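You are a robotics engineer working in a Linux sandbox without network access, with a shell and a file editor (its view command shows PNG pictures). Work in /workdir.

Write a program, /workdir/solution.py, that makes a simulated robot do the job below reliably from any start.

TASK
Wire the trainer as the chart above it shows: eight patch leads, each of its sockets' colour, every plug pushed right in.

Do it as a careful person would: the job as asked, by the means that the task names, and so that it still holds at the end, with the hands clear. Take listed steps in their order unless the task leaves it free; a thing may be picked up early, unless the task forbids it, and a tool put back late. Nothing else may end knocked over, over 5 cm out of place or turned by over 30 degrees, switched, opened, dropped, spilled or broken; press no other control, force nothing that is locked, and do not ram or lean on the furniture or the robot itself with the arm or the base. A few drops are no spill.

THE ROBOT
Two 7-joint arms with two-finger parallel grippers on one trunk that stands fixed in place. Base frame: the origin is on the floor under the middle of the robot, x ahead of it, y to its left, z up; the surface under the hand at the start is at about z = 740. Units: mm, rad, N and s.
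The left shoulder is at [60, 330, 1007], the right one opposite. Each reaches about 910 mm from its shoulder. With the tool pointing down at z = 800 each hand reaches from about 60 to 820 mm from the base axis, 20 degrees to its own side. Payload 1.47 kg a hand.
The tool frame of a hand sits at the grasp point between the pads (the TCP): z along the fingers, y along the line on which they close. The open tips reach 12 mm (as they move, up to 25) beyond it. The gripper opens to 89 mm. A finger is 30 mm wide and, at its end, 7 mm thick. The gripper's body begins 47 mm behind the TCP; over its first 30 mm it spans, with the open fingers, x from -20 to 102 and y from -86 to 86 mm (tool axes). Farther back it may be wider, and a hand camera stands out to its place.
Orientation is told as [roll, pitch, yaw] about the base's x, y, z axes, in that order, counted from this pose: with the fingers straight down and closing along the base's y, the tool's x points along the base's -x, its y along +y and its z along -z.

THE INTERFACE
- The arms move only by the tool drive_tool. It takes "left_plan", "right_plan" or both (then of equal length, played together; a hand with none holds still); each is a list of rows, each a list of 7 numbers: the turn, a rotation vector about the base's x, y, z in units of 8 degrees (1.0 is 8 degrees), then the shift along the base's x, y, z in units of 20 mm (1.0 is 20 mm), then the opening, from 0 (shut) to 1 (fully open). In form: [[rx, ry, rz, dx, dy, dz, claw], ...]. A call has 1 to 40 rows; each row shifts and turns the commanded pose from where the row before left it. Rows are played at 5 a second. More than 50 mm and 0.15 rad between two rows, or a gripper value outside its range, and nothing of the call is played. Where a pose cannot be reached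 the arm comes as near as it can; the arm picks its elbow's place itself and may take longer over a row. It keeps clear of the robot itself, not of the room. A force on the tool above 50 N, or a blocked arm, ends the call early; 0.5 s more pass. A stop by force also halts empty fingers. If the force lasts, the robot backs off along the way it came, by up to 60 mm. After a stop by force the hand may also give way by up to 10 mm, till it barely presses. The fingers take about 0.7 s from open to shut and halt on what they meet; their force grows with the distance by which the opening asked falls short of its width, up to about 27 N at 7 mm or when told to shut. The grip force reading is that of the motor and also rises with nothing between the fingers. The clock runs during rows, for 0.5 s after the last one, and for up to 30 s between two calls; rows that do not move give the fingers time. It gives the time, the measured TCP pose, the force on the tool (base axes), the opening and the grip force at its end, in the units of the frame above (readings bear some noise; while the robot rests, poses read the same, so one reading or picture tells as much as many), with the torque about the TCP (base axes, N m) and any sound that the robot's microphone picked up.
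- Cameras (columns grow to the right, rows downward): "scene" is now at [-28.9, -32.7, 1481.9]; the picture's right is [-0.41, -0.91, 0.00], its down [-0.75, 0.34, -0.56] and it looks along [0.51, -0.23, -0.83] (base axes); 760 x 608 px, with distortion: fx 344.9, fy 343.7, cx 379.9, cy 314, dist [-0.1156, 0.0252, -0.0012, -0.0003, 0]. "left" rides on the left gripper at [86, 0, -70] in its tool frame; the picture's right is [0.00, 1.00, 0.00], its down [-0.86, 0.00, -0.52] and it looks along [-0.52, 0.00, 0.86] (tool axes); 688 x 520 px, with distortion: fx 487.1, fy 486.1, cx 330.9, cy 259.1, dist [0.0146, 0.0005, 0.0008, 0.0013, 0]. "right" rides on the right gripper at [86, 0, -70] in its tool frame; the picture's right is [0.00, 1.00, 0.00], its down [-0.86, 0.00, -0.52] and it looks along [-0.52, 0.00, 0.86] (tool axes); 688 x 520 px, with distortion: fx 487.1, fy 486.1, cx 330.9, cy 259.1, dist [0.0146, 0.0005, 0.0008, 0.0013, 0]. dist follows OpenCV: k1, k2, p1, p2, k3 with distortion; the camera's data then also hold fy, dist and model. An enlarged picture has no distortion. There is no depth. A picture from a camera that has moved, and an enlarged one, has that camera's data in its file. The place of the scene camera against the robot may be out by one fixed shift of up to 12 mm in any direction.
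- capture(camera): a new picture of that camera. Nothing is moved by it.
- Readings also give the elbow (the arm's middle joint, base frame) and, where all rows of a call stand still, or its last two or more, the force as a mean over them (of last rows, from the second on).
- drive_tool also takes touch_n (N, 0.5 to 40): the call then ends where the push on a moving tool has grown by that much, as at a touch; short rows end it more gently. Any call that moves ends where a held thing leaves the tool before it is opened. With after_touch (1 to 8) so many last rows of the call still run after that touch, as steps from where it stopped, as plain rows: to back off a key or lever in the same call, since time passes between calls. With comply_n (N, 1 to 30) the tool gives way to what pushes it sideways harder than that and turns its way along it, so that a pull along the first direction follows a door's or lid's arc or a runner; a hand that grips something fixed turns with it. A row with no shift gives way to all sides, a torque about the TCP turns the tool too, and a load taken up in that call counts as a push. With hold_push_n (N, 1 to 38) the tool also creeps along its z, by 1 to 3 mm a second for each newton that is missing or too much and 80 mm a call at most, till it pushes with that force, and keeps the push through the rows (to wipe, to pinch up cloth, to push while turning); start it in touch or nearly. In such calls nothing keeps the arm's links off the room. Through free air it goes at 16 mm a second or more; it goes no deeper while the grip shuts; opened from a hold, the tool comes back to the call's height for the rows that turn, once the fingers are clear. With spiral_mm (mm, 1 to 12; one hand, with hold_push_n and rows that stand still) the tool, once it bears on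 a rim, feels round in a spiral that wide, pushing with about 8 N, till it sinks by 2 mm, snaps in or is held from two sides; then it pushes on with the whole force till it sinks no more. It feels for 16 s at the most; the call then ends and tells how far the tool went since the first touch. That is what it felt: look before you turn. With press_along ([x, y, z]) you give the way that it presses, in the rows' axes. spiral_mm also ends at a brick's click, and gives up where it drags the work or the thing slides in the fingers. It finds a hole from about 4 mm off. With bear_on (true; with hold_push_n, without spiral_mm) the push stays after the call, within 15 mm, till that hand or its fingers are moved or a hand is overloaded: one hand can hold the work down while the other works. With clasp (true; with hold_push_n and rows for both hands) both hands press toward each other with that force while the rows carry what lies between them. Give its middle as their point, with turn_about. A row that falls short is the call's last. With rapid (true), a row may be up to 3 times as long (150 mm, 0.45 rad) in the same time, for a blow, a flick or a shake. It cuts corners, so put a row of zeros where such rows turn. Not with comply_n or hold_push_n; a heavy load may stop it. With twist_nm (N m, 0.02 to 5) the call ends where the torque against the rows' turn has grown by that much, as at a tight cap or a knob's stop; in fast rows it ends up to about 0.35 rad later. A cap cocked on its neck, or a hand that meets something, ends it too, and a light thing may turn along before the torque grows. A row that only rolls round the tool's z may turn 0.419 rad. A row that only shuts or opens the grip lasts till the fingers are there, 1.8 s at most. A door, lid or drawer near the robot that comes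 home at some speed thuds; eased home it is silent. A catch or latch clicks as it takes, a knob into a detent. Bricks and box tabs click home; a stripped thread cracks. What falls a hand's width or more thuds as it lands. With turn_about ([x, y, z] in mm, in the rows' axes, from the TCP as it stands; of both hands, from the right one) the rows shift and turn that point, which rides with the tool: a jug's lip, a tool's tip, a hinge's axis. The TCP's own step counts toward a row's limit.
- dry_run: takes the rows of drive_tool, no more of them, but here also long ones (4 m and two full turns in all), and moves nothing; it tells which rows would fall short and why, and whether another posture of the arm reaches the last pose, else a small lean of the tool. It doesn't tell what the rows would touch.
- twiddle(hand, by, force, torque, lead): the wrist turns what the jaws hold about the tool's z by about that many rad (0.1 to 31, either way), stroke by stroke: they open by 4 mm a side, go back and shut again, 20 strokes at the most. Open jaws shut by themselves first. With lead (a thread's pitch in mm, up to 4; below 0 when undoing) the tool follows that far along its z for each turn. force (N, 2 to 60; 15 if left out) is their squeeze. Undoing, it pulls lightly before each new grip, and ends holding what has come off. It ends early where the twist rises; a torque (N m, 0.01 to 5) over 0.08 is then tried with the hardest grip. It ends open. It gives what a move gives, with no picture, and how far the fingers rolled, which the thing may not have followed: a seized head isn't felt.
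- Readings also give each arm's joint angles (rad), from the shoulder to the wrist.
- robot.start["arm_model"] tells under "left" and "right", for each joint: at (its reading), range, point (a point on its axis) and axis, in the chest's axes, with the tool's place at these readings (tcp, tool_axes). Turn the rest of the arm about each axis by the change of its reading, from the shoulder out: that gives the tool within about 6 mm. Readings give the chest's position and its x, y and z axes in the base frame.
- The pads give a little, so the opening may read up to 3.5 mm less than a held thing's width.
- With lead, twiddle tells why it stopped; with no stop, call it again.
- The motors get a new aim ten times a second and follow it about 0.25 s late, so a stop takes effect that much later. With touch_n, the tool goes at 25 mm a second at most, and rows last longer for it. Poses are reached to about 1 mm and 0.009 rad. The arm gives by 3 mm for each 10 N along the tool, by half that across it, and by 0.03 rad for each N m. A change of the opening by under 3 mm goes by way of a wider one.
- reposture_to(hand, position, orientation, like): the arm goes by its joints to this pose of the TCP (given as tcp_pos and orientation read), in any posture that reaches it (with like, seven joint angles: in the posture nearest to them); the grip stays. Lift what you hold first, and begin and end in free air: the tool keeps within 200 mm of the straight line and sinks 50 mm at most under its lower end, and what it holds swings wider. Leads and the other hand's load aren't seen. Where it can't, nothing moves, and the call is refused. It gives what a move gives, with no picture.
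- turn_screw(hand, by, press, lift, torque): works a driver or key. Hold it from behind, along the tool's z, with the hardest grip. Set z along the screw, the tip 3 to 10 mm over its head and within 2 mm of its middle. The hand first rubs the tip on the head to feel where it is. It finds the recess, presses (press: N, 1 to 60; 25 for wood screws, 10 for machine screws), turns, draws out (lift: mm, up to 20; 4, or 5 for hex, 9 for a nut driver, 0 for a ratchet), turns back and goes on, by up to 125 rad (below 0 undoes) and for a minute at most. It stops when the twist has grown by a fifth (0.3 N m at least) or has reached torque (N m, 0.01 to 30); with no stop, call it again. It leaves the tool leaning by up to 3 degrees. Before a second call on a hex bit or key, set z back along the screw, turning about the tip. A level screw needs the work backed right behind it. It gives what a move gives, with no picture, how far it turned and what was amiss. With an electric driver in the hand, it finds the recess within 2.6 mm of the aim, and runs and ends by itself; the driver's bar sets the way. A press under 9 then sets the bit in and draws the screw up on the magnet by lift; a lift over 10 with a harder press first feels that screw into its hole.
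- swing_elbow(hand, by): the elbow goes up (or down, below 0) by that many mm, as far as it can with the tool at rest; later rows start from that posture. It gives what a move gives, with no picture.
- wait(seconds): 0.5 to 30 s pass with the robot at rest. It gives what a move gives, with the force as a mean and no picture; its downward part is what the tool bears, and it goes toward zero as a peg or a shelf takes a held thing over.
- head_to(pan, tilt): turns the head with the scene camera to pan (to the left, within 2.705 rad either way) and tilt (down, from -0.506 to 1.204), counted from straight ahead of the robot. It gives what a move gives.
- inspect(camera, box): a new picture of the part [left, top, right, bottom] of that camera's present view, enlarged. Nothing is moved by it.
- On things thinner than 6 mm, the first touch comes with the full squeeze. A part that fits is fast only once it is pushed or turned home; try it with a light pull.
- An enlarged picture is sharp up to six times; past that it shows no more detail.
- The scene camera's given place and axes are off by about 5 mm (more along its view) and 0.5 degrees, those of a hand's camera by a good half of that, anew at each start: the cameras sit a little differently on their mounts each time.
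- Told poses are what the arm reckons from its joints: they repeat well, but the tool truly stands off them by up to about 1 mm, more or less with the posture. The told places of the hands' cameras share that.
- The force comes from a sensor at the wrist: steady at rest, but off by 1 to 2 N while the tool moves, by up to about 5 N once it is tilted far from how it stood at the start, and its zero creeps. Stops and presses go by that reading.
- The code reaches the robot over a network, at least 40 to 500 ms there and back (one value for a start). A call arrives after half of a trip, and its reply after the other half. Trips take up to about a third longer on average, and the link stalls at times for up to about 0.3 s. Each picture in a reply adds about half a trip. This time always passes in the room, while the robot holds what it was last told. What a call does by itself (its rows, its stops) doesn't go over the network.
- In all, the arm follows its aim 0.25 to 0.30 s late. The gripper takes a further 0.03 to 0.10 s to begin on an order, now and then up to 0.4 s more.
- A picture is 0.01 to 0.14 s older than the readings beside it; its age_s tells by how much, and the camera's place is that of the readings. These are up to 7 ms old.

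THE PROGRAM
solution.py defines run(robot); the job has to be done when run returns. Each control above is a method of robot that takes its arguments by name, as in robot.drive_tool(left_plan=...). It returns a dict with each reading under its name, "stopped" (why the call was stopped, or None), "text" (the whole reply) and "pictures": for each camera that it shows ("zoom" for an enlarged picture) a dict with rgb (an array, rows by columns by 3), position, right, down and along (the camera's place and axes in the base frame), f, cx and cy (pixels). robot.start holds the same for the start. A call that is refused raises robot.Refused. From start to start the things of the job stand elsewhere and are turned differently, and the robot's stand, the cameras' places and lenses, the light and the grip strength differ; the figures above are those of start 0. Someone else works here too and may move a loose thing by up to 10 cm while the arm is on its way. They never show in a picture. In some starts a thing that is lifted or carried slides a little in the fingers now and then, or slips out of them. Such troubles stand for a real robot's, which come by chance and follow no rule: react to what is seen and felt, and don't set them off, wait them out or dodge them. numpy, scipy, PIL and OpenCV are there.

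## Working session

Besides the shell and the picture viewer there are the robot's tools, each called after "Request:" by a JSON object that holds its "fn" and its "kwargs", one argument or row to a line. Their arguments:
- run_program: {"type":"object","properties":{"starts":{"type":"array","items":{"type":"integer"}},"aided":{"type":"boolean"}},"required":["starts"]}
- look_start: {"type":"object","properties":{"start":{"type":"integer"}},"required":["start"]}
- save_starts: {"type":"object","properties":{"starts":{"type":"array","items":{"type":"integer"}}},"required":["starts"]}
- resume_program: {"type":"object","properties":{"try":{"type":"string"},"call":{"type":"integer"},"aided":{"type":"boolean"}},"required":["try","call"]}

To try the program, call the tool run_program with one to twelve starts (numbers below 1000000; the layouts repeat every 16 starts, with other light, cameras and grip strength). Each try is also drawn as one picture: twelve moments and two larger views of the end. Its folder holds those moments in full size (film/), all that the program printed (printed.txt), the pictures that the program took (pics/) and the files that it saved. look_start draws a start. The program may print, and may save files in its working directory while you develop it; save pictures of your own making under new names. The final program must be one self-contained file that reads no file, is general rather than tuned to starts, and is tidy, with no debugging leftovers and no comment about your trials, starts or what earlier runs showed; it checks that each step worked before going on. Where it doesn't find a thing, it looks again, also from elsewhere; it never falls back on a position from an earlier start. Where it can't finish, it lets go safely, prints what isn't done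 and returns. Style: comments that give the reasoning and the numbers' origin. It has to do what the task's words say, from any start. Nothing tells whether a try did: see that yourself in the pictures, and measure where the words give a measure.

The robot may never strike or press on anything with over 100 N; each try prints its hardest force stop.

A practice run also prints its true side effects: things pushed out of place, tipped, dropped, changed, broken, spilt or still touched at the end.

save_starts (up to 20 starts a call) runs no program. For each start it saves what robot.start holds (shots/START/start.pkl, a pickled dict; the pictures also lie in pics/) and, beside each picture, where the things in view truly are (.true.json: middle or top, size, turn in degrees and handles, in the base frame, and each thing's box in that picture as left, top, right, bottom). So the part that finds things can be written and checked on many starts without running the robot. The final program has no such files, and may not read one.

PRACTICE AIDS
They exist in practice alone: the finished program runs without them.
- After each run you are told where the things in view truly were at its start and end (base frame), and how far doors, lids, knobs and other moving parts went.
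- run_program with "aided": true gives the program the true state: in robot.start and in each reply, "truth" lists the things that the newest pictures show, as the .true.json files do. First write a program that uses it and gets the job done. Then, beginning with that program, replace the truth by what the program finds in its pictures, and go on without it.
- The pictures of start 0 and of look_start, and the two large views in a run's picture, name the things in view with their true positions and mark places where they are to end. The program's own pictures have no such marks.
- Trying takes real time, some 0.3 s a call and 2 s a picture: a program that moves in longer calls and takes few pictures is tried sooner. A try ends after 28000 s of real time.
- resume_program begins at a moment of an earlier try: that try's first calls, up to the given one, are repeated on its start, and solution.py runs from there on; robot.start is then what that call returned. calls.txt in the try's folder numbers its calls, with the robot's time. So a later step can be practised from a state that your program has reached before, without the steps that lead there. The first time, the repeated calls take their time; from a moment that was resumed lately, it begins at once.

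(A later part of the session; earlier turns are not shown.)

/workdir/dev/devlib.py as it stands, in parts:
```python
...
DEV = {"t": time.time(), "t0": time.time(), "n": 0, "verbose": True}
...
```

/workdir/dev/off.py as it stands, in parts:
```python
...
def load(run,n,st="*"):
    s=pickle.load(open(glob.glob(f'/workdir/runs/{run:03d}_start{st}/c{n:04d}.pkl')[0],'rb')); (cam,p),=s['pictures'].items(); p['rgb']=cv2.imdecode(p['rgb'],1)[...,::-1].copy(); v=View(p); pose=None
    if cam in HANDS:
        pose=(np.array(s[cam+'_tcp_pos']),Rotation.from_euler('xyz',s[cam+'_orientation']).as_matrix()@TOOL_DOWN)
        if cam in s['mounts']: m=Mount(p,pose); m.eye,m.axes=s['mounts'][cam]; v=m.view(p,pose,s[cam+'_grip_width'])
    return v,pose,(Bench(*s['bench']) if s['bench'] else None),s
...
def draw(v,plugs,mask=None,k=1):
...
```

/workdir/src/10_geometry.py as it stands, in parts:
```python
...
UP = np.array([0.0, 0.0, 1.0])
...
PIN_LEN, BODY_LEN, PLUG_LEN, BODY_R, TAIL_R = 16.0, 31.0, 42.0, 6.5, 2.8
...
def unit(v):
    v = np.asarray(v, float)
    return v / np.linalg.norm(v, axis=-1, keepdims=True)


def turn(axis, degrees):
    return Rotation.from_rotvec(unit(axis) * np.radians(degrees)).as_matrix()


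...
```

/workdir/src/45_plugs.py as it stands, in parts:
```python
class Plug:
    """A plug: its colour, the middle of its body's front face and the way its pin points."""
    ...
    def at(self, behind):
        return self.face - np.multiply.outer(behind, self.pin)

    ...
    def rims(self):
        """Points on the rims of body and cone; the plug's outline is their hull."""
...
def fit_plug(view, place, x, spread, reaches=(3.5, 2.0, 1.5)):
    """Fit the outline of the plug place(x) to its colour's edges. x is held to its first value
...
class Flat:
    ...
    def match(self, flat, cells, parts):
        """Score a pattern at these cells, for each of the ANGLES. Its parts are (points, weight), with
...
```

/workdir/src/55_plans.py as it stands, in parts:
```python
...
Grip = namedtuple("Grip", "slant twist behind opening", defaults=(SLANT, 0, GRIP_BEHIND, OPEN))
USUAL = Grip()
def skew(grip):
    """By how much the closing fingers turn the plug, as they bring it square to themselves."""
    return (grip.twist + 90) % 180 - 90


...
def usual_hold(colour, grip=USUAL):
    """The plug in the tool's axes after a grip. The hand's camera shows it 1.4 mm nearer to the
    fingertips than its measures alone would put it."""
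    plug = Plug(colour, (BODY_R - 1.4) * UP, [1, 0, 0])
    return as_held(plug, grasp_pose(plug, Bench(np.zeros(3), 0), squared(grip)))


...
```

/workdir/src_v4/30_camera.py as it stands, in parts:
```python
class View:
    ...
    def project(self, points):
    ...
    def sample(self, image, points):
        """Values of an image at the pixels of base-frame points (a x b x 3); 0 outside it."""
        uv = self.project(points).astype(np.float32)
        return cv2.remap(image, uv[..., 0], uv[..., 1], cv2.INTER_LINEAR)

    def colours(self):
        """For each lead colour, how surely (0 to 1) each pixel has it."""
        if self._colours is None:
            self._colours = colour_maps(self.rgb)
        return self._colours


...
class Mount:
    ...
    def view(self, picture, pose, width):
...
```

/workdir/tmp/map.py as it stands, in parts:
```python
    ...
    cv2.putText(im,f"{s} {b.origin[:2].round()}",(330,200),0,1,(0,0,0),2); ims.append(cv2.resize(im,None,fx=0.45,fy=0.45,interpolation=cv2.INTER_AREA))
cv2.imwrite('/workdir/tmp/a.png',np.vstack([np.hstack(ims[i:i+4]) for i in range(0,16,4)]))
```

```bash
cd /workdir; cat src/50_rig.py; cat dev/devlib.py; cat dev/e11.py
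```

```text
class Setback(Exception):
    """A step didn't work. The job then gets clear, looks again and goes on from what it finds."""


class Plan:
    """Ways for an arm through a line of poses: the postures in which they begin and end, and the
    cost of the worst posture on each. `pose` is the last pose, `cost` that of the best way."""

    def __init__(self, hand, first, last, costs, pose):
        self.hand, self.first, self.last, self.costs, self.pose = hand, first, last, costs, pose
        self.cost = costs.min(initial=np.inf)

    @classmethod
    def none(cls, hand):
        return cls(hand, np.zeros((0, 7)), np.zeros((0, 7)), np.zeros(0), None)


class Rig:
    """The robot's controls, in terms of poses (position, axes) and postures."""

    def __init__(self, robot):
        self.robot, self.now = robot, dict(robot.start)
        self.arms = {h: Arm(robot.start, h) for h in HANDS}
        self.claw = {h: float(np.clip(self.width(h) / FULL_OPEN, 0, 1)) for h in HANDS}
        self.aim = {h: self.pose(h) for h in HANDS}     # the commanded poses, from which rows count
        self.parked = set()
        self.bench = None
        self.cords = np.zeros((0, 4))       # spheres round the plugged leads, which free travel keeps off
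        self.sounds = ""                    # what has been heard since this was last emptied
        self.rng = np.random.default_rng(2)
        self.mounts = {}
        for hand in HANDS:
            picture = self.picture(hand)
            self.mounts[hand] = Mount(picture, self.pose(hand))
            self.mounts[hand].learn(picture, self.width(hand))

    def call(self, name, **args):
        try:
            reply = getattr(self.robot, name)(**args)
        except self.robot.Refused as refusal:
            DEV_log("refused", refusal)  # DEV
            raise Setback("%s was refused: %s" % (name, refusal))
        self.now.update(reply)
        self.sounds += "".join(line for line in reply["text"].splitlines() if line.startswith("heard"))
        DEV_call(self, name, args, reply)  # DEV
        return reply

    def pose(self, hand):
        return (np.array(self.now[hand + "_tcp_pos"], float),
                Rotation.from_euler("xyz", self.now[hand + "_orientation"]).as_matrix() @ TOOL_DOWN)

    def joints(self, hand):
        return np.array(self.now[hand + "_joint angles"], float)

    def width(self, hand):
        return self.now[hand + "_grip_width"]

    def force(self, hand):
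        return np.array(self.now[hand + "_ft_force"], float)

    def picture(self, camera):
        return self.call("capture", camera=camera)["pictures"][camera]

    def look(self, hand):
        picture, mount = self.picture(hand), self.mounts[hand]
        if not mount.known and self.width(hand) > FULL_OPEN - 3:
            mount.learn(picture, self.width(hand))
        return mount.view(picture, self.pose(hand), self.width(hand))

    def zoom(self, box):
        return View(self.call("inspect", camera="scene", box=[int(b) for b in box])["pictures"]["zoom"])

    def drive(self, hand, poses, speed=150.0, opening=None, rest=0, gently=False, **options):
        """Move the tool along straight lines through the poses, at about `speed` mm/s; `gently`, so
        that a hanging lead doesn't swing. Returns False if the move was stopped."""
        if opening is not None:
            self.claw[hand] = float(np.clip(opening / FULL_OPEN, 0, 1))
        path = [self.aim[hand]]
        for goal in poses:
            path += line_of_poses(path[-1], goal, min(speed / 5, 45), min(speed / 1100 + 0.02, 0.14))
        path = (eased(path) if gently else path) + path[-1:] * rest
        for part in (path[k:k + 41] for k in range(0, len(path) - 1, 40)):
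            rows = [[*(Rotation.from_matrix(b[1] @ a[1].T).as_rotvec(degrees=True) / 8).tolist(),
                     *((b[0] - a[0]) / 20).tolist(), self.claw[hand]] for a, b in zip(part, part[1:])]
            reply = self.call("drive_tool", **{hand + "_plan": rows}, **options)
            self.aim[hand] = part[-1]
            if "on the row's line" in reply["text"]:
                # After a touch the commanded pose stays on the way, as far along as the tool got.
                fine = part[:1] + [p for a, b in zip(part, part[1:]) for p in line_of_poses(a, b, 0.2)]
                self.aim[hand] = min(fine, key=lambda p: np.linalg.norm(p[0] - self.pose(hand)[0]))
            elif reply["stopped"] or "now the measured" in reply["text"]:
                self.aim[hand] = self.pose(hand)
            DEV_err(self, hand)  # DEV
            if reply["stopped"]:
                return False
        return True

    def grip(self, hand, opening):
        self.drive(hand, [], opening=opening, rest=1)

    def reposture(self, hand, q):
        """Go to a posture by the joints. False if the robot refuses."""
        position, axes = self.arms[hand].pose(q)
        try:
            reply = self.call("reposture_to", hand=hand, position=position.tolist(), like=list(map(float, q)),
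                              orientation=Rotation.from_matrix(axes @ TOOL_DOWN).as_euler("xyz").tolist())
        except Setback:
            return False
        self.aim[hand] = self.pose(hand) if reply["stopped"] else (position, axes)
        DEV_err(self, hand)  # DEV
        if reply["stopped"]:
            raise Setback("the %s arm was stopped: %s" % (hand, reply["stopped"]))
        return True

    def gaps(self, hand, Q, travelling=False):
        """Clearance of the links and of the hand. A plan for later leaves out an arm that will be
        parked by then, and the cords, between which the fingers have to work."""
        centres, radii = self.arms[OTHER[hand]].bulk(self.joints(OTHER[hand]))
        if travelling:
            centres, radii = np.vstack([centres, self.cords[:, :3]]), np.r_[radii, self.cords[:, 3]]
        return self.arms[hand].clearance(Q, self.bench, (centres, radii) if travelling or OTHER[hand] in self.parked else None)

    def posture_cost(self, hand, Q, hand_gap):
        links, tool = self.gaps(hand, Q)
        cost = self.arms[hand].strain(Q) + np.clip(40 - links, 0, None) / 15
        return np.where((links > 8) & (tool > hand_gap), cost, np.inf)

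    def plan(self, hand, poses, hand_gap=2.0, keep=20):
        """The ways in which an arm can carry its tool along straight lines through the poses."""
        Q = self.arms[hand].postures(poses[0], self.joints(hand))
        costs, chosen = self.posture_cost(hand, Q, hand_gap) if len(Q) else np.zeros(0), []
        for k in np.argsort(costs):
            if np.isfinite(costs[k]) and all(np.abs(Q[k] - Q[j]).max() > 0.3 for j in chosen):
                chosen.append(k)
        chosen = chosen[:keep]
        return self.extend(Plan(hand, Q[chosen], Q[chosen], costs[chosen], poses[0]), poses[1:], hand_gap)

    def extend(self, plan, poses, hand_gap=2.0):
        """The ways of a plan that get on through further poses."""
        for pose in poses:
            if not len(plan.costs):
                break
            steps, good = self.arms[plan.hand].follow(plan.last, line_of_poses(plan.pose, pose, 35, 0.2))
            along = self.posture_cost(plan.hand, steps.reshape(-1, 7), hand_gap).reshape(steps.shape[:2])
            costs = np.maximum(plan.costs, along.max(0))
            good &= np.isfinite(costs)
            plan = Plan(plan.hand, plan.first[good], steps[-1][good], costs[good], pose)
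        return plan

    def swivel_costs(self, starts, plan, anchor):
        """What it costs to go from each of some postures to each beginning of a plan by turning all
        joints evenly, with a plug in hand whose cord ends at `anchor`. The tool must keep near the
        straight way and turn little more than it has to, else the cord winds round the fingers."""
        share, shape = np.linspace(0, 1, 9)[:, None], (len(starts), len(plan.first), 9)
        Q = starts[:, None, None] + (plan.first - starts[:, None])[:, :, None] * share
        tcp, axes = (v.reshape(shape + v.shape[1:]) for v in self.arms[plan.hand].chain(Q.reshape(-1, 7))[:2])

        def angles(A, B):
            return np.arccos(np.clip(((A * B).sum((-2, -1)) - 1) / 2, -1, 1))

        held = usual_hold(None)
        stray = np.linalg.norm(tcp - tcp[:, :, :1] * (1 - share) - tcp[:, :, -1:] * share, axis=3).max(2)
        detour = angles(axes[:, :, 1:], axes[:, :, :-1]).sum(2) - angles(axes[:, :, 0], axes[:, :, -1])
        stretch = np.linalg.norm(tcp + axes @ held.at(PLUG_LEN) - anchor, axis=3).max(2)
        height = self.bench.gap(tcp + axes @ held.at(-PIN_LEN)).min(2)
        costs = (stray / 80) ** 2 + (detour / 0.6) ** 2 + np.clip(stretch - 230, 0, None) / 10 + np.clip(65 - height, 0, None) / 6
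        costs[(costs > 12) | (stretch > CORD_LEN - 5) | (axes[..., 2, 2].max(2) > 0.2)] = np.inf
        near = np.isfinite(costs)
        if near.any():
            links, tool = self.gaps(plan.hand, Q[near].reshape(-1, 7))
            costs[near] += np.where(((links > 8) & (tool > 12)).reshape(-1, 9).all(1), 0, np.inf)
        return costs + plan.costs

    def link(self, plan, following, anchor):
        """The ways of a plan from whose end the arm can swivel on into another plan."""
        if max(plan.cost, following.cost) == np.inf:
            return Plan.none(plan.hand)
        costs = np.maximum(plan.costs, self.swivel_costs(plan.last, following, anchor).min(1))
        good = np.isfinite(costs)
        return Plan(plan.hand, plan.first[good], plan.last[good], costs[good], following.pose)

    def swivel(self, plan, anchor):
        """Turn the hand, with a plug in it, to the beginning of a plan."""
        hand = plan.hand
        for _ in range(8):
            costs = self.swivel_costs(self.joints(hand)[None], plan, anchor)[0]
            goal = plan.first[costs.argmin()]
            DEV_log("swivel", round(costs.min(), 1), round(plan.costs[costs.argmin()], 1), self.joints(hand), goal)  # DEV
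            if costs.min() == np.inf:
                break
            share = self.approach(hand, goal)
            if share == 1 and np.abs(self.joints(hand) - goal).max() < 0.6:
                return
            # Where reposture_to won't go, the tool is driven over the first third of the way.
            if not share and not self.drive(hand, [self.arms[hand].pose(q) for q in np.linspace(self.joints(hand), goal, 10)[1:4]]):
                break
        raise Setback("the %s hand can't be turned with the lead in it" % hand)

    def effort(self, hand, Q):
        """A cost for the way from the present posture: the big joints count most."""
        return np.linalg.norm((Q - self.joints(hand)) * [1, 1, 0.8, 0.8, 0.5, 0.5, 0.35], axis=-1)

    def route(self, hand, stops):
        """Postures to pass on the way to the last of `stops`, each reached by turning all joints evenly:
        these stops if that way is clear, else others. None if no way is found."""
        arm, start, goal = self.arms[hand], self.joints(hand), stops[-1]
        ends = np.array([start, goal])
        end_gaps, end_places = np.array(self.gaps(hand, ends, True)), arm.chain(ends)[0]

        def clear(A, B):
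            n = int(np.abs(B - A).max() / 0.12) + 3
            Q = (A + (B - A) * np.linspace(0, 1, n)[:, None, None]).reshape(-1, 7)
            # The links keep 15 mm clear and the hand 35, except near ends that are closer than that.
            away = np.linalg.norm(arm.chain(Q)[0][:, None] - end_places, axis=2)
            needed = np.minimum([[15], [35]], (end_gaps[:, None] - 3 + np.maximum(away - 30, 0) / 6).min(2))
            return (np.array(self.gaps(hand, Q, True)) > needed).all(0).reshape(n, -1).all(0)

        if clear(start[None], goal[None])[0]:
            return [goal]
        if clear(np.array([start] + stops[:-1]), np.array(stops)).all():
            return stops
        for spread in (0.2, 0.35, 0.6, 0.6, 1.0, 1.0):
            # Postures strewn about the straight way; one, or two in turn, are tried as a detour.
            share = self.rng.uniform(0.1, 0.9, (400, 1))
            via = np.clip(start + (goal - start) * share + self.rng.normal(size=(400, 7)) * spread,
                          arm.limits[:, 0] + 0.15, arm.limits[:, 1] - 0.15)
            via = via[clear(via, via)]
            via = via[np.argsort(np.linalg.norm(via - start, axis=1) + np.linalg.norm(via - goal, axis=1))[:60]]
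            if not len(via):
                continue
            first, last = clear(start[None], via), clear(via, goal[None])
            if (first & last).any():
                return [via[(first & last).argmax()], goal]
            pairs = np.array([(a, b) for a in via[first][:10] for b in via[last][:10]])
            if len(pairs):
                linked = clear(pairs[:, 0], pairs[:, 1])
                if linked.any():
                    return [*pairs[linked.argmax()], goal]
        return None

    def travel(self, hand, goals, costs):
        """Go through free air to the best of these postures that has a way to it. False if none has.
        The arm may end a move in another posture than it was asked to, so the rest of the way is
        checked anew after each."""
        for k in np.argsort(costs + 0.7 * self.effort(hand, goals))[:4]:
            stops = [goals[k]]
            for _ in range(10):
                stops = self.route(hand, stops)
                share = stops and self.approach(hand, stops[0])
                if share == 1 and len(stops) == 1 and np.abs(self.joints(hand) - goals[k]).max() < 0.6:
                    return True
                if not share or share == 1 and len(stops) == 1:
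                    break
                stops = stops[int(share):]
        return False

    def approach(self, hand, q):
        """Go all the way to a posture, else half or a quarter of it. Returns that share, or 0.
        reposture_to strays from an even turn of the joints where that takes the tool 200 mm off
        the straight line or 50 mm under it."""
        start = self.joints(hand)
        if np.abs(q - start).max() < 0.02:
            return 1
        for share in (1, 0.5, 0.25):
            end = start + share * (q - start)
            path = self.arms[hand].chain(np.linspace(start, end, 11))[0]
            stray = np.linalg.norm(path - np.linspace(path[0], path[-1], 11), axis=1).max()
            if stray < 170 and path[:, 2].min() > path[[0, -1], 2].min() - 40 and self.reposture(hand, end):
                return share
        return 0

    def reach(self, hand, options):
        """Travel to the best of [(pose, cost)] in free air."""
        goals, costs = np.zeros((0, 7)), np.zeros(0)
        for pose, extra in sorted(options, key=lambda o: o[1]):
            if len(goals) and (costs + 0.7 * self.effort(hand, goals)).min() < extra + 0.7:
                break
            plan = self.plan(hand, [pose], 30, keep=5)
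            if len(plan.costs):
                clear = np.minimum(*self.gaps(hand, plan.first, True)) > 8
                goals, costs = np.vstack([goals, plan.first[clear]]), np.r_[costs, plan.costs[clear] + extra]
        return self.travel(hand, goals, costs)

    def look_at(self, hand, target, distance, tilts=(15, 30, 45), swing=20):
        """A picture of a point from above, tilted toward the wall by one of `tilts`, or None."""
        mount, options = self.mounts[hand], []
        for tilt, turned in itertools.product(tilts, (0, -swing, swing, -2 * swing, 2 * swing)):
            way = turn(UP, turned) @ self.bench.way([1, 0, 0])
            along = np.sin(np.radians(tilt)) * way - np.cos(np.radians(tilt)) * UP
            right = np.cross(UP, way)
            axes = np.column_stack([right, np.cross(along, right), along]) @ mount.axes.T
            options.append(((target - along * distance - axes @ mount.eye, axes),
                            abs(tilt - tilts[0]) / 20 + abs(turned) / 25))
        if not self.reach(hand, options):
            return None
        # Wide open, the fingers leave the middle of the picture free.
        if self.claw[hand] < 1:
            self.grip(hand, FULL_OPEN)
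        view = self.look(hand)
        self.grip(hand, OPEN)
        return view


import time, pickle
np.set_printoptions(precision=2, suppress=True, linewidth=170)
DEV = {"t": time.time(), "t0": time.time(), "n": 0, "verbose": True}
def DEV_log(*a):
    with open(DEV.get("file", "log.txt"), "a") as f: print(f"[{DEV['n']} {DEV.get('clock', 0):.0f}s {time.time()-DEV['t0']:.0f}r]", *a, file=f)
def DEV_call(rig, name, args, reply):
    DEV["n"] += 1; DEV["name"]=name; t = time.time(); c = rig.now.get("clock", 0)
    if reply.get("pictures"):
        keep = {k: v for k, v in rig.now.items() if k not in ("pictures", "arm_model", "text")}
        keep["pictures"] = {k: {**p, "rgb": cv2.imencode(".jpg", p["rgb"][..., ::-1], [1, 97, cv2.IMWRITE_JPEG_SAMPLING_FACTOR, cv2.IMWRITE_JPEG_SAMPLING_FACTOR_444])[1]} for k, p in reply["pictures"].items()}
        keep["mounts"] = {h: (m.eye, m.axes) for h, m in getattr(rig, "mounts", {}).items()}
        b = getattr(rig, "bench", None); keep["bench"] = b and (b.origin, b.yaw)
        pickle.dump(keep, open(f"c{DEV['n']:04d}.pkl", "wb"))
    if DEV["verbose"] or reply.get("stopped"):
        h = args.get("hand") or ("left" if "left_plan" in args else "right" if "right_plan" in args else None)
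        if h: DEV_log("   ", name, h, f"{c-DEV.get('clock',0):.1f}s {t-DEV['t']:.1f}r", rig.pose(h)[0], "F", rig.force(h), "w", rig.width(h), "q", rig.joints(h), (reply.get("stopped") or "").replace("the force on the tool changed by as much as was asked; the commanded pose now lies on the row's line, as far along as the tool got","TOUCH")[:300],
            [l for l in reply.get("text","").splitlines() if not l.startswith(("left_","right_","chest","head ","clock","truth","stopped"))] or "")
    DEV["t"] = t; DEV["clock"] = c
def DEV_err(rig,hand):
    p,a=rig.pose(hand); q,b=rig.aim[hand]
    with open("err.txt","a") as f: print(DEV['n'],DEV['name'],*(p-q).round(2),round(np.degrees(angle_between(a,b)),2),round(float(np.linalg.norm(rig.force(hand))),1),int(bool(rig.now.get("stopped"))),file=f)
def DEV_shot(job):
    rig=job.rig
    if "box" not in DEV:
        v=View(rig.picture("scene")); uv=v.project(job.bench.point([[x,y,z] for x,z in ((-260,0),(70,180)) for y in (-330,330)]))
        DEV["box"]=[*np.maximum(uv.min(0),0),*np.minimum(uv.max(0),v.size)]
    rig.zoom(DEV["box"]); DEV_log("shot")
def DEV_truth(job,way):
    if "truth" not in job.rig.robot.start or not DEV.get("truth"): return
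    r=job.rig.robot.capture(camera=way.hand); hole=job.bench.point(SOCKETS[way.socket])
    t=[x for x in r.get("truth",[]) if x["name"].endswith("plug") and np.linalg.norm(np.array(x["centre"])-hole)<30]
    DEV_log("truth",way.socket,[(x["centre"],x.get("foot_top_z"),x.get("tilt")) for x in t])
DEV["truth"]=False
_tai=Job.take_as_it_lies; _seen=set()
def _forced(self,plug,ways,anchor):
    if anchor not in _seen:
        _seen.add(anchor); return None
    return _tai(self,plug,ways,anchor)
Job.take_as_it_lies=_forced
_nl=Job.next_lead
def _short(self):
    return None if {5,6,7}<=self.plugged or DEV["n"]>420 else _nl(self)
Job.next_lead=_short
```

```bash
cd /workdir; cat > dev/last.py <<'EOF'
# dataset of the last look before closing
exec(open('/workdir/dev/off.py').read())
import re
def cases(run):
    out=[]
    for d in sorted(glob.glob(f'/workdir/runs/{run:03d}_start*')):
        st=int(d.split('start')[1]); cur=None; L=open(d+'/log.txt').read().splitlines(); lead=None
        for l in L:
            m=re.match(r'\[(\d+) \d+s \d+r\] (.*)',l)
            if not m: continue
            n,t=int(m[1]),m[2]
            if t.startswith('==='): lead=t.split()[2:]; cur=None
            if t.startswith('pull cord'): cord=True
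            if t.startswith(('berth','move plug','lay','===')): cord=False
            if t.startswith('take '):
                g=re.search(r'slant=([-\d.]+), twist=([-\d.]+), behind=([-\d.]+), opening=(?:np.float64\()?([-\d.]+)',t); col=t.split()[2]; grip=Grip(*map(float,g.groups())); kind='B' if lead[2]=='None' else 'T'
            if t.startswith('change grip'): grip=USUAL; kind='C'
            if t.startswith('touch') and not cord and os.path.exists(f'{d}/c{n+1:04d}.pkl'):
                cur=dict(run=run,st=st,n=n+1,col=col,grip=grip,kind=kind,w=None,res=[]); out.append(cur)
            elif cur:
                if cur['w'] is None and n==cur['n']+1 and ' w ' in t: cur['w']=float(re.search(r' w ([\d.]+)',t)[1])
                if t.startswith('probe'):
                    m=re.search(r'to \[ *([-\d.]+).*F \[ *([-\d.]+)',t); cur['res'].append('p%.1f/%.1f'%(float(m[1]),float(m[2])))
                if t.startswith('push'):
                    m=re.search(r'(True|False).*?\[ *([-\d.]+)',t); cur['res'].append('%s%.1f'%(m[1][0],float(m[2])) if m else t[:30])
                if t.startswith('SETBACK'): cur['res'].append('!'+t[8:40]); cur=None
    return out
def expected(c):
    v,pose,b,s=load(c['run'],c['n'],c['st']); h=usual_hold(c['col'],c['grip'])
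    pin=turn(UP,-skew(c['grip']))@unit((pose[1]@h.pin)*[1,1,0]); face=pose[0]+pose[1]@h.at(c['grip'].behind)+c['grip'].behind*pin; face[2]=b.origin[2]+BODY_R
    return v,Plug(c['col'],face,pin),pose,b
EOF
cat >> src/45_plugs.py <<'EOF'

def plug_at_hand(view, likely):
    """A lying plug that is about where `likely` is, seen from close by and perhaps nearly end-on
    past the fingers. None if its colour isn't there."""
    def place(v):
        pin = turn(UP, v[2]) @ likely.pin
        return Plug(likely.colour, likely.at(20 - v[0]) + v[1] * np.cross(UP, likely.pin) + 20 * pin, pin)

    # In the plug's own axes (behind, aside, up): points just inside its outline, and just outside it.
    # Those over the face are left out, as its top shines, and so are those where the cord runs on.
    t = np.radians(np.arange(0, 360, 45))
    inside = [(a, 4.5 * np.cos(k), 4.5 * np.sin(k)) for a in (3, 15, 28) for k in t] + [(PLUG_LEN - 3, s, 0) for s in (-2, 2)]
    outside = ([(a, s, 0) for a in (0, 15, 30) for s in (-8.5, 8.5)] + [(-3, s, 7.5) for s in (-3, 0, 3)]
               + [(a, side * s, -4) for a, s in ((37, 7), (45, 5)) for side in (-1, 1)])
    tries = np.array(list(itertools.product(range(-30, 31, 2), range(-9, 10), range(-30, 31, 10))))
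    pins = Rotation.from_euler("z", tries[:, 2:], degrees=True).apply(likely.pin)
    middles = likely.at(20 - tries[:, 0]) + np.outer(tries[:, 1], np.cross(UP, likely.pin))
    frames = np.stack([-pins, np.cross(UP, pins), np.broadcast_to(UP, pins.shape)], 1)
    within, without = (view.sample(view.colours()[likely.colour], middles[:, None] + (np.array(points) - [20, 0, 0]) @ frames).mean(1)
                       for points in (inside, outside))
    score = within - without - np.abs(tries) @ [0.002, 0.004, 0.002]
    DEV["score"] = score.max(), tries[score.argmax()]  # DEV
    if score.max() < 0.4:
        return None
    return fit_plug(view, place, tries[score.argmax()], [6, 3, 10], (2.0, 1.5, 1.0))[1]

EOF
cat > tmp/t1.py <<'EOF'
exec(open('/workdir/dev/last.py').read())
R=[]
for run in map(int,sys.argv[1:]):
  for c in cases(run):
    v,p,pose,b=expected(c); t=time.time(); q=plug_at_hand(v,p); c['t']=time.time()-t
    c['score']=DEV['score']; c['q']=q; c['p']=p
    c['off']=q and ((q.at(20)-p.at(20))@p.pin,(q.at(20)-p.at(20))@np.cross(UP,p.pin),np.degrees(np.arcsin(q.pin@np.cross(UP,p.pin))),q.outline)
    c['q']=q and (q.face,q.pin,q.outline); c['p']=None; c['grip']=tuple(c['grip']); R.append(c)
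pickle.dump(R,open('tmp/last.pkl','wb')); print(len(R),np.mean([c['t'] for c in R]))
EOF
time python tmp/t1.py 16 17
```

```text
Traceback (most recent call last):
  File "/workdir/tmp/t1.py", line 4, in <module>
    for c in cases(run):
             ~~~~~^^^^^
  File "<string>", line 16, in cases
AttributeError: 'NoneType' object has no attribute 'groups'

real	0m0.610s
user	0m0.666s
sys	0m0.069s
```

```bash
cd /workdir; grep -h -E "\] (take|push|probe) " runs/016_start16/log.txt | head -5
```

```text
[19 43s 65r] take right green [-193.38 -127.89    6.5 ] [0.01 1.   0.  ] Grip(slant=60.0, twist=0, behind=19.0, opening=26.0) (0.0, 0.0) 2.4418260432199177
[36 91s 151r] probe (0, 0) from [-9.21  0.42 -0.08] to [ 8.91 -0.73 -0.34] F [-4.45 -2.2  -0.4 ]
[38 95s 158r] push True [19.33 -0.34 -0.33] F [-5.59 -1.46  0.33]
[49 112s 186r] take right yellow [-111.24 -144.17    6.5 ] [-0.08  1.    0.  ] Grip(slant=60.0, twist=0, behind=19.0, opening=26.0) (0.0, 0.0) 1.1914200555657288
[66 162s 286r] probe (0, 0) from [-9.28  0.95 -0.82] to [ 8.92 -0.86  0.08] F [-2.47 -2.67  0.4 ]
```

```bash
cd /workdir; grep -h -E "\] take " runs/01[67]_start*/log.txt | grep -v -E "slant=[-0-9.]+, twist=[-0-9.]+, behind=[-0-9.]+, opening=" | head -3; sed -i 's/g=re.search(r.slant=.*opening=(?:np.float64\\()?(\[-\\d.\]+).,t)/g=re.search(r"slant=([-\\d.]+), twist=([-\\d.]+), behind=([-\\d.]+), opening=([-\\d.]+)",re.sub(r"np\\.\\w+\\(([-\\d.]+)\\)",r"\\1",t))/' dev/last.py; grep -n "slant=" dev/last.py; time python tmp/t1.py 16 17
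```

```text
[296 619s 1076r] take right yellow [-138.    67.     1.5] [ 0.71 -0.71  0.  ] Grip(slant=90, twist=0, behind=np.int64(0), opening=26.0) (0.0, 0.0) 0.0
[406 841s 1453r] take left yellow [-127.   209.     1.5] [ 0.61 -0.79  0.  ] Grip(slant=90, twist=0, behind=np.int64(0), opening=26.0) (0.0, 0.0) 0.0
[416 859s 1474r] take left yellow [-127.   209.     1.5] [-0.61  0.79  0.  ] Grip(slant=90, twist=0, behind=np.int64(0), opening=26.0) (0.0, 0.0) 0.0
16:                g=re.search(r"slant=([-\d.]+), twist=([-\d.]+), behind=([-\d.]+), opening=([-\d.]+)",re.sub(r"np\.\w+\(([-\d.]+)\)",r"\1",t)); col=t.split()[2]; grip=Grip(*map(float,g.groups())); kind='B' if lead[2]=='None' else 'T'
404 0.1318373762735046
real	0m57.403s
user	0m47.549s
sys	0m2.004s
```

```bash
cd /workdir; cat > tmp/t2.py <<'EOF'
import pickle,numpy as np
np.set_printoptions(precision=2,suppress=True,linewidth=170)
R=pickle.load(open('tmp/last.pkl','rb'))
for kind in 'BTC':
  for sl in (60,75,90,105,120):
    S=[c for c in R if c['kind']==kind and c['grip'][0]==sl]
    O=np.array([c['off'] for c in S if c['off']])
    if len(O): print(kind,sl,len(S),'none',len(S)-len(O),'median',np.median(O,0),'p10',np.percentile(O,10,0),'p90',np.percentile(O,90,0))
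for c in R:
    if c['grip'][0]==60 and (not c['off'] or abs(c['off'][0])>4.5 or any(r[0] in '!F' for r in c['res'])):
        print(f"{c['run']}:{c['st']}:{c['n']}",c['kind'],c['col'][0],'%.2f'%c['score'][0],c['off'] and '%.1f %.1f %.0f %.2f'%c['off'],c['w'],' '.join(c['res'][-3:])[:60])
EOF
python tmp/t2.py
```

```text
B 60 156 none 0 median [-2.86  0.21  0.2   0.54] p10 [-5.54 -0.43 -0.3   0.28] p90 [-0.11  0.82  0.72  0.7 ]
B 75 2 none 0 median [ 0.51 -0.07 -0.39  0.59] p10 [ 0.25 -0.15 -0.51  0.47] p90 [ 0.76  0.02 -0.26  0.72]
B 90 2 none 0 median [-0.03  0.06  0.27  0.71] p10 [-0.46 -0.03  0.03  0.68] p90 [0.4  0.15 0.5  0.73]
T 60 134 none 1 median [-2.19 -0.    0.05  0.36] p10 [-5.99 -1.51 -2.38  0.2 ] p90 [6.83 1.   3.03 0.64]
T 75 1 none 0 median [-1.46 -0.42 -0.74  0.7 ] p10 [-1.46 -0.42 -0.74  0.7 ] p90 [-1.46 -0.42 -0.74  0.7 ]
T 90 59 none 0 median [-0.57  0.07 -0.18  0.66] p10 [-1.89 -0.64 -0.65  0.51] p90 [2.16 0.63 0.64 0.74]
T 105 1 none 0 median [-0.68 -0.04 -0.73  0.71] p10 [-0.68 -0.04 -0.73  0.71] p90 [-0.68 -0.04 -0.73  0.71]
T 120 3 none 0 median [-0.55 -0.21 -0.84  0.65] p10 [-0.73 -0.65 -1.41  0.27] p90 [0.15 0.8  0.48 0.68]
C 60 46 none 0 median [-11.6    0.35  -2.02   0.34] p10 [-24.52  -0.94 -12.42   0.16] p90 [-0.42  1.3  10.71  0.54]
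16:16:56 B y 0.99 -5.6 0.3 0 0.51 12.1 p8.9/-2.5 T18.7
16:16:83 B g 0.99 -4.7 0.5 0 0.39 12.1 p8.6/-3.2 T17.9
16:16:158 T g 0.93 -6.4 -0.0 0 0.29 12.1 p9.1/-3.0 T18.6
16:16:183 T g 0.66 -1.6 -0.6 2 0.65 12.8 p-6.3/-1.3 p-6.4/-1.1 !the pin didn't go into socket 7
16:16:327 T g 0.52 11.1 3.1 33 0.11 12.8 p4.8/-0.7 p5.0/-1.1 !the pin didn't go into socket 7
16:16:415 B y 0.99 -2.6 -0.5 0 0.54 12.1 F9.9 F13.4 T19.0
16:16:458 T y 0.96 -5.7 0.8 -1 0.35 12.1 p9.0/-3.4 T17.9
16:16:571 B r 0.99 -1.4 0.1 0 0.31 12.1 p7.1/-5.0 F12.4 T19.2
16:16:650 B b 0.67 -3.4 -0.3 3 0.72 12.1 !the left hand was stopped: stopp
16:16:687 B b 0.78 -8.1 0.6 -11 0.42 12.1 p5.9/0.3 T15.8
16:17:153 B g 1.00 -0.8 0.7 0 0.65 11.8 p0.9/-0.8 p1.0/-0.6 !the pin didn't go into socket 15
16:17:416 T y 0.83 -9.9 -3.0 -2 0.26 12.6 p9.7/0.7 F22.1 !the yellow plug didn't snap into
16:17:463 T y 1.00 -0.9 0.8 0 0.64 11.8 F16.9 F20.2 T20.0
16:17:631 T r 0.85 7.0 0.8 1 0.42 11.8 p7.8/-4.5 T15.9
16:18:89 B g 0.96 -3.1 0.7 -0 0.30 12.0 F13.6 F16.2 T20.2
16:18:187 T g 0.99 -8.2 0.8 0 0.16 12.0 p8.9/-3.8 T18.7
16:18:213 B g 0.85 -4.7 1.9 -1 0.26 12.4 p-3.2/-1.1 !the green plug slipped out of th
16:18:242 B g 0.97 -1.3 1.7 0 0.25 13.1 !the right hand was stopped: stop
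16:18:257 B g 0.90 -5.5 0.9 -0 0.36 12.0 !the right hand was stopped: stop
16:18:275 B g 0.99 -4.9 -0.3 0 0.16 12.0 !the left hand fell short of its 
16:18:295 B g 0.88 5.9 0.2 1 0.25 12.0 F14.0 T20.5 T17.9
16:18:550 B y 1.00 -4.6 -0.2 0 0.36 12.0 p8.0/-6.9 T18.9
16:18:580 T y 0.99 -7.0 1.4 1 0.35 12.0 p8.5/-2.5 T18.6
16:18:603 B y 1.00 -4.9 0.7 0 0.46 12.0 p7.8/-1.7 T18.9
16:18:633 T y 0.82 -7.9 0.8 -10 0.40 12.0 p1.8/-0.2 p2.5/-0.3 !the pin didn't go into socket 4
16:18:693 T y 0.39 None 12.9 T21.3 T21.5 T21.7
16:18:735 T y 0.97 -6.0 0.1 -1 0.17 12.0 p7.7/-1.4 T17.6
16:18:759 B r 0.99 -8.4 0.0 0 0.34 12.0 p9.2/-4.8 T19.9
16:18:787 B b 0.99 -9.0 0.1 0 0.30 12.0 T20.9 T20.7 T20.9
16:18:833 T b 0.68 5.8 -1.2 -4 0.39 12.0 T22.3 T22.3 T22.6
16:19:23 B g 1.00 -4.4 -0.1 -0 0.20 12.2 p6.3/0.1 F7.7 T13.7
16:19:58 B y 0.98 -5.3 0.6 1 0.24 12.2 p6.2/0.3 F7.1 T14.0
16:19:92 B g 0.96 -6.5 -0.2 2 0.17 12.2 p7.8/-2.1 T15.6
16:19:147 B g 0.98 -6.0 1.1 -1 0.21 2.3 !the fingers didn't close on the 
16:19:161 B g 0.64 -5.5 2.5 -3 0.53 2.3 !the fingers didn't close on the 
16:19:175 B g 1.00 -4.6 -1.0 1 0.66 12.2 p7.5/-0.3 T14.3
16:19:229 B y 0.99 -6.2 -0.7 0 0.40 12.2 p7.2/-2.2 T13.3
16:19:312 B y 0.96 -9.5 -0.1 1 0.46 12.2 p8.3/-4.6 T16.1
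16:19:342 T y 0.91 -7.9 -0.1 0 0.25 12.2 p8.6/-4.7 T19.0
16:19:367 T y 0.84 -2.9 0.9 -2 0.30 12.9 p-3.8/-2.2 p-3.6/-1.1 !the yellow plug slipped out of t
16:19:551 B b 0.92 -5.8 -1.0 2 0.31 12.2 p7.8/-6.4 T17.4
16:19:578 T b 0.84 -4.9 -0.2 -0 0.16 12.2 p8.5/-3.7 T15.7
16:19:601 T r 0.85 -4.7 0.0 -1 0.21 12.2 p8.3/-5.0 T15.9
16:21:110 T g 0.92 -4.8 -0.5 -1 0.30 11.9 p8.1/-2.6 T16.9
16:21:135 B g 0.89 -1.7 0.5 -1 0.54 12.4 p5.7/0.8 F10.1 T15.2
16:21:190 T g 0.90 -6.1 -0.2 1 0.26 11.9 p8.2/-1.8 T16.3
16:21:337 T y 0.71 13.6 5.8 -10 0.54 0.0 !the fingers didn't close on the 
16:21:350 T y 0.60 12.1 2.3 -15 0.50 0.0 !the fingers didn't close on the 
16:21:363 T y 0.76 3.9 0.1 1 0.44 11.9 !the right hand was stopped: stop
16:21:387 T y 0.85 -2.5 -0.3 1 0.47 12.4 p-4.3/0.2 p-3.6/0.9 !the yellow plug slipped out of t
16:21:490 T y 0.96 -6.5 -0.7 1 0.45 11.9 p8.4/-1.7 T16.5
16:21:707 T b 0.80 -6.4 0.1 2 0.25 12.4 p8.3/-1.3 T20.1
16:23:51 B y 1.00 -2.3 -0.1 -0 0.53 11.9 F13.0 T20.4 T18.4
16:23:88 B g 1.00 -2.9 -0.0 0 0.59 11.9 p8.5/-3.8 F12.6 T18.1
16:23:265 T y 0.67 -9.9 5.6 11 0.34 0.0 !the fingers didn't close on the 
16:23:288 T y 0.76 3.8 3.9 -10 0.57 2.9 !the fingers didn't close on the 
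16:23:362 T y 0.90 31.3 0.8 -9 0.71 0.0 !the fingers didn't close on the 
16:23:376 T y 0.64 5.7 1.3 -21 0.55 2.3 !the fingers didn't close on the 
16:23:389 T y 0.90 0.5 -0.2 6 0.46 11.9 !the right hand was stopped: stop
16:23:563 B b 0.97 -6.2 -0.6 0 0.50 11.9 p8.7/-1.9 T18.0
16:25:192 T g 0.70 11.3 -5.2 10 0.47 0.0 !the fingers didn't close on the 
16:25:205 T g 0.84 -0.1 -1.1 18 0.64 12.3 p1.0/1.0 p2.2/2.3 !the pin didn't go into socket 7
16:25:315 T y 0.66 -1.8 -2.1 4 0.56 12.7 !the yellow plug slipped out of t
16:25:412 T y 0.65 6.0 5.7 -11 0.50 0.0 !the fingers didn't close on the 
16:26:60 B y 1.00 0.9 0.4 -0 0.71 12.0 p8.0/-3.2 F13.0 T17.5
16:26:95 B g 0.98 -0.1 0.2 0 0.53 12.0 F14.6 F15.4 !the green plug didn't snap into 
16:26:173 T g 0.85 3.0 0.4 3 0.29 12.0 F18.8 F19.3 !the green plug didn't snap into 
16:26:219 T g 0.82 -5.6 -1.3 13 0.46 12.0 p8.0/-2.7 T16.9
16:26:243 B g 0.85 0.9 -0.2 -1 0.72 12.4 F10.7 F13.4 T18.1
16:26:306 T g 0.93 -4.9 -0.0 -0 0.36 12.0 F16.7 F18.6 T18.9
16:26:373 T y 0.87 -0.5 6.2 6 0.74 2.3 !the fingers didn't close on the 
16:28:21 B g 0.98 -5.2 1.0 0 0.31 12.1 p7.8/-1.6 F11.9 T17.1
16:28:135 T g 0.89 -5.8 -0.2 2 0.25 12.1 p8.9/-3.0 T17.5
16:28:158 B g 0.99 -3.7 0.2 -1 0.24 12.1 p7.5/-1.5 F13.3 T19.0
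16:28:190 T g 0.85 -8.0 0.4 -1 0.21 12.1 p8.8/-3.3 T17.0
16:28:230 T g 0.95 -5.9 -0.2 -0 0.29 12.1 p8.9/-4.0 T17.9
16:28:521 T y 0.68 -1.4 0.7 -2 0.50 12.5 p-7.9/-1.0 p-6.5/0.3 !the yellow plug slipped out of t
16:28:678 B r 0.98 -4.6 -0.1 0 0.34 12.1 p8.2/-4.3 T16.9
16:28:725 B b 0.94 -4.7 -0.0 1 0.26 12.1 p7.8/-2.9 T17.5
16:28:756 T b 0.68 -2.3 -2.4 2 0.39 2.0 !the fingers didn't close on the 
16:28:770 T b 0.91 -1.6 -0.6 2 0.30 12.5 p-4.2/-1.9 !the right hand was stopped: stop
16:29:52 B y 1.00 -2.1 0.2 0 0.64 12.0 p8.3/-3.2 F12.9 T18.1
16:29:90 B g 0.92 -6.6 0.4 1 0.35 12.0 p9.1/-3.0 T18.9
16:29:116 T g 0.93 -5.3 0.2 -1 0.36 12.0 p8.4/-2.7 T17.9
16:29:145 B g 0.94 0.0 0.6 -1 0.69 12.3 p7.0/-4.7 F8.9 T16.0
16:29:365 T y 0.77 6.0 -0.3 -16 0.68 2.3 !the fingers didn't close on the 
16:29:404 T y 0.84 0.4 0.1 1 0.66 12.3 p-3.3/-0.8 p-3.2/-1.6 !the pin didn't go into socket 3
16:29:558 T r 0.91 -7.2 0.3 -1 0.35 12.0 p8.8/-2.8 T17.9
16:30:194 T g 0.91 5.2 -4.0 10 0.33 2.2 !the fingers didn't close on the 
16:30:212 T g 0.66 18.0 -8.1 5 0.53 0.0 !the fingers didn't close on the 
16:30:231 T g 0.68 11.7 -2.9 13 0.56 0.0 !the fingers didn't close on the 
16:30:244 T g 0.97 -1.1 -0.3 0 0.23 11.8 !the left hand was stopped: stopp
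16:30:262 T g 0.89 23.4 -2.9 9 0.31 2.2 !the fingers didn't close on the 
16:30:275 T g 0.84 11.1 -4.8 12 0.40 2.2 !the fingers didn't close on the 
16:30:289 T g 0.96 -3.8 -0.0 -2 0.39 12.6 !the left hand was stopped: stopp
16:30:314 T g 0.86 -3.0 -1.1 -0 0.40 11.8 !the right hand was stopped: stop
16:30:336 B y 0.99 -1.2 -1.1 0 0.65 11.8 p7.5/-5.4 F13.4 T17.5
16:30:373 T y 0.98 7.2 -0.2 0 0.85 11.8 p9.0/-3.0 T19.3
16:30:401 T g 0.92 2.7 1.4 -11 0.50 11.8 !the right arm was stopped: stopp
16:30:418 T g 0.69 20.1 3.1 -15 0.36 0.0 !the fingers didn't close on the 
16:30:432 T g 0.65 2.3 -0.4 -18 0.66 9.6 !the fingers didn't close on the 
16:30:453 T g 0.90 -3.3 -5.2 -1 0.38 11.8 !the left hand can't be turned wi
16:30:525 T y 0.96 -5.6 1.2 1 0.41 11.8 p7.9/-4.2 T18.3
16:30:551 B r 0.90 -0.7 -0.6 1 0.69 12.6 !the left hand was stopped: stopp
16:30:627 T b 0.84 -1.1 -0.4 -1 0.24 11.8 p8.6/-4.2 F14.2 T19.0
16:30:654 T r 0.95 -6.0 -0.6 0 0.40 11.8 p8.7/-3.2 T17.8
16:31:255 T y 0.83 -1.3 1.1 1 0.76 2.9 !the fingers didn't close on the 
16:31:497 T b 0.84 7.4 -3.0 1 0.38 12.4 p8.7/-2.0 T17.2
17:0:217 C g 0.87 -21.5 1.1 -3 0.47 12.1 p9.2/0.1 F21.0 !the green plug didn't snap into 
17:0:265 C g 0.83 -13.4 0.6 -15 0.51 12.8 p9.6/-0.3 F20.3 !the green plug didn't snap into 
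17:0:335 C g 0.83 -9.2 -0.0 -12 0.46 12.4 p10.0/0.3 F21.1 !the green plug didn't snap into 
17:0:376 C g 0.90 -13.9 -0.1 11 0.57 12.1 p9.2/-0.5 F22.4 !the green plug didn't snap into 
17:0:421 C g 0.68 7.3 -1.7 14 0.19 12.1 p-0.9/-1.5 p9.2/-4.7 T15.6
17:1:144 C g 0.84 -13.1 0.7 -3 0.40 12.1 p9.9/-0.3 F23.4 !the green plug didn't snap into 
17:1:256 C g 0.80 -15.8 1.2 -14 0.40 12.1 p10.1/-0.2 F21.7 !the green plug didn't snap into 
17:1:376 C y 0.90 -4.9 -0.5 -4 0.42 12.1 p8.7/-3.0 T20.0
17:1:417 C g 0.82 -15.9 1.0 -11 0.39 12.1 p9.7/-0.6 F20.6 !the green plug didn't snap into 
17:11:66 B y 0.99 -6.6 1.2 1 0.31 12.0 p8.5/-2.8 T16.9
17:11:104 B g 0.97 -7.0 0.2 -1 0.16 12.0 p8.2/-2.6 T15.8
17:11:174 B g 0.99 -4.7 0.3 -0 0.35 12.0 p8.8/-2.4 T15.7
17:11:218 C g 0.74 -9.6 -0.9 -12 0.23 12.7 p7.5/-4.0 F20.0 !the green plug didn't snap into 
17:11:270 C g 0.60 5.0 0.6 -2 0.15 12.5 p9.1/-1.1 T21.4 T16.6
17:11:316 C g 0.83 -23.5 1.7 -9 0.30 12.0 !the right hand was stopped: stop
17:11:352 C g 0.84 -19.8 -0.9 8 0.29 12.0 p9.3/-0.3 F21.7 !the green plug didn't snap into 
17:11:388 T g 0.85 -5.4 0.3 -2 0.28 12.0 p8.4/-3.1 T19.3
17:12:144 C g 0.77 -25.0 4.0 -13 0.49 12.0 p10.5/-0.0 F23.9 !the green plug didn't snap into 
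17:12:204 B g 0.95 -7.4 0.5 1 0.21 12.0 p8.8/-2.8 T17.9
17:12:246 C g 0.74 -11.1 -0.1 -9 0.26 12.0 p8.4/-4.6 F12.6 !the green plug slipped out of th
17:14:215 T g 0.85 -5.9 -0.1 -0 0.40 12.2 
17:14:225 C g 0.84 -12.5 1.1 0 0.38 12.2 p9.4/-1.1 F20.4 !the green plug didn't snap into 
17:14:270 C g 0.90 -14.4 0.7 -9 0.40 12.2 p9.9/-1.1 F19.7 !the green plug slipped out of th
17:15:158 C g 0.83 -15.1 1.1 -11 0.56 12.2 p9.9/-0.2 F22.4 !the green plug didn't snap into 
17:15:206 T g 0.96 10.3 0.3 -1 0.65 12.2 p8.4/-3.5 T19.9
17:15:281 C g 0.74 -7.5 -0.3 -13 0.51 12.2 p9.8/-0.6 F21.0 !the green plug didn't snap into 
17:15:318 T g 0.97 3.8 -0.3 0 0.70 12.8 F14.7 F15.3 !the green plug didn't snap into 
17:15:409 C g 0.55 -28.7 0.2 0 0.12 0.0 !the fingers didn't close on the 
17:15:434 C g 0.87 -26.1 1.0 5 0.62 3.8 !the fingers didn't close on the 
17:2:71 B y 0.99 -5.5 0.3 -0 0.35 12.0 p8.0/-3.1 T17.0
17:2:250 C g 0.84 -24.1 1.1 -2 0.33 12.0 p10.2/-0.1 F23.2 !the green plug didn't snap into 
17:3:175 C g 0.86 -32.8 -0.3 7 0.65 4.0 !the fingers didn't close on the 
17:3:200 C g 0.86 -6.5 0.4 11 0.49 12.1 p10.1/0.1 F19.6 !the green plug slipped out of th
17:4:223 C g 0.87 -14.2 0.7 1 0.38 12.0 p9.4/-0.1 F18.7 !the green plug slipped out of th
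17:5:28 B g 0.99 -1.7 -0.2 1 0.50 12.0 !the right hand can't be turned w
17:5:128 B g 0.98 -3.4 0.2 0 0.44 12.0 !the right hand was stopped: stop
17:5:278 C g 0.84 -14.0 0.9 -10 0.34 12.0 p9.9/0.2 F21.3 !the green plug didn't snap into 
17:5:330 C g 0.68 -21.2 -0.4 -4 0.38 12.4 p9.3/0.8 F21.4 !the green plug didn't snap into 
17:5:369 T g 0.88 -5.0 0.6 -2 0.35 12.0 p8.4/-1.2 T19.9
17:5:410 C g 0.77 -17.0 1.4 -9 0.42 12.0 p9.4/0.3 F22.1 !the green plug didn't snap into 
17:6:214 C g 0.81 -12.7 0.6 -12 0.39 12.0 p10.1/0.1 F23.1 !the green plug didn't snap into 
17:6:310 C g 0.87 -4.1 0.9 11 0.26 12.0 p8.9/-2.7 F20.2 !the green plug didn't snap into 
17:6:356 C g 0.62 -4.5 2.9 1 0.25 12.5 p9.5/-0.8 T21.5 T16.9
17:8:104 B g 0.99 -5.8 -0.1 0 0.40 12.1 p2.2/-1.3 p7.5/-4.3 T19.5
17:8:152 C g 0.82 -37.9 0.7 0 0.64 4.0 !the fingers didn't close on the 
17:8:285 C g 0.85 -10.4 -0.4 -10 0.30 12.1 p7.0/-3.8 F22.0 !the green plug didn't snap into 
17:8:349 C g 0.60 -1.9 -4.2 14 0.29 12.1 p4.1/1.5 p-0.8/-1.3 !the pin didn't go into socket 7
17:8:441 C g 0.90 -12.1 0.2 7 0.34 12.1 p8.4/-3.1 F21.8 !the green plug didn't snap into 
```

```bash
cd /workdir; cat > dev/lastv.py <<'EOF'
# lastv.py run:st:n ... -> overlays of the last look
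exec(open('/workdir/dev/last.py').read())
C={}; ims=[]
for a in sys.argv[1:]:
    r,s,n=map(int,a.split(':'))
    if r not in C: C[r]={(c['st'],c['n']):c for c in cases(r)}
    c=C[r][s,n]; v,p,pose,b=expected(c); q=plug_at_hand(v,p)
    im=draw(v,[q] if q else []); cv2.polylines(im,[cv2.convexHull(v.project(p.rims()).astype(np.int32))],True,(255,255,255),1)
    u=v.project(p.at(20)).astype(int); im=np.pad(im,((150,150),(150,150),(0,0)))[u[1]+150-170:u[1]+150+90,u[0]+150-130:u[0]+150+130][::-1,::-1]
    im=cv2.resize(im,None,fx=1.2,fy=1.2); cv2.putText(im,a+(' %.1f'%((q.at(20)-p.at(20))@p.pin) if q else ''),(3,12),0,0.45,(0,0,255),1); ims.append(im)
while len(ims)%5: ims.append(ims[0]*0)
cv2.imwrite('/workdir/tmp/a.png',np.vstack([np.hstack(ims[i:i+5]) for i in range(0,len(ims),5)]))
EOF
python dev/lastv.py 16:16:56 16:16:158 16:18:759 16:19:312 16:26:60 16:16:183 16:16:327 16:17:416 16:18:693 16:19:367 16:21:387 16:25:315 16:28:521 16:29:404 16:17:153 16:19:147 16:31:255 16:30:373 17:15:206 17:3:200
```

```text
(no output)
```

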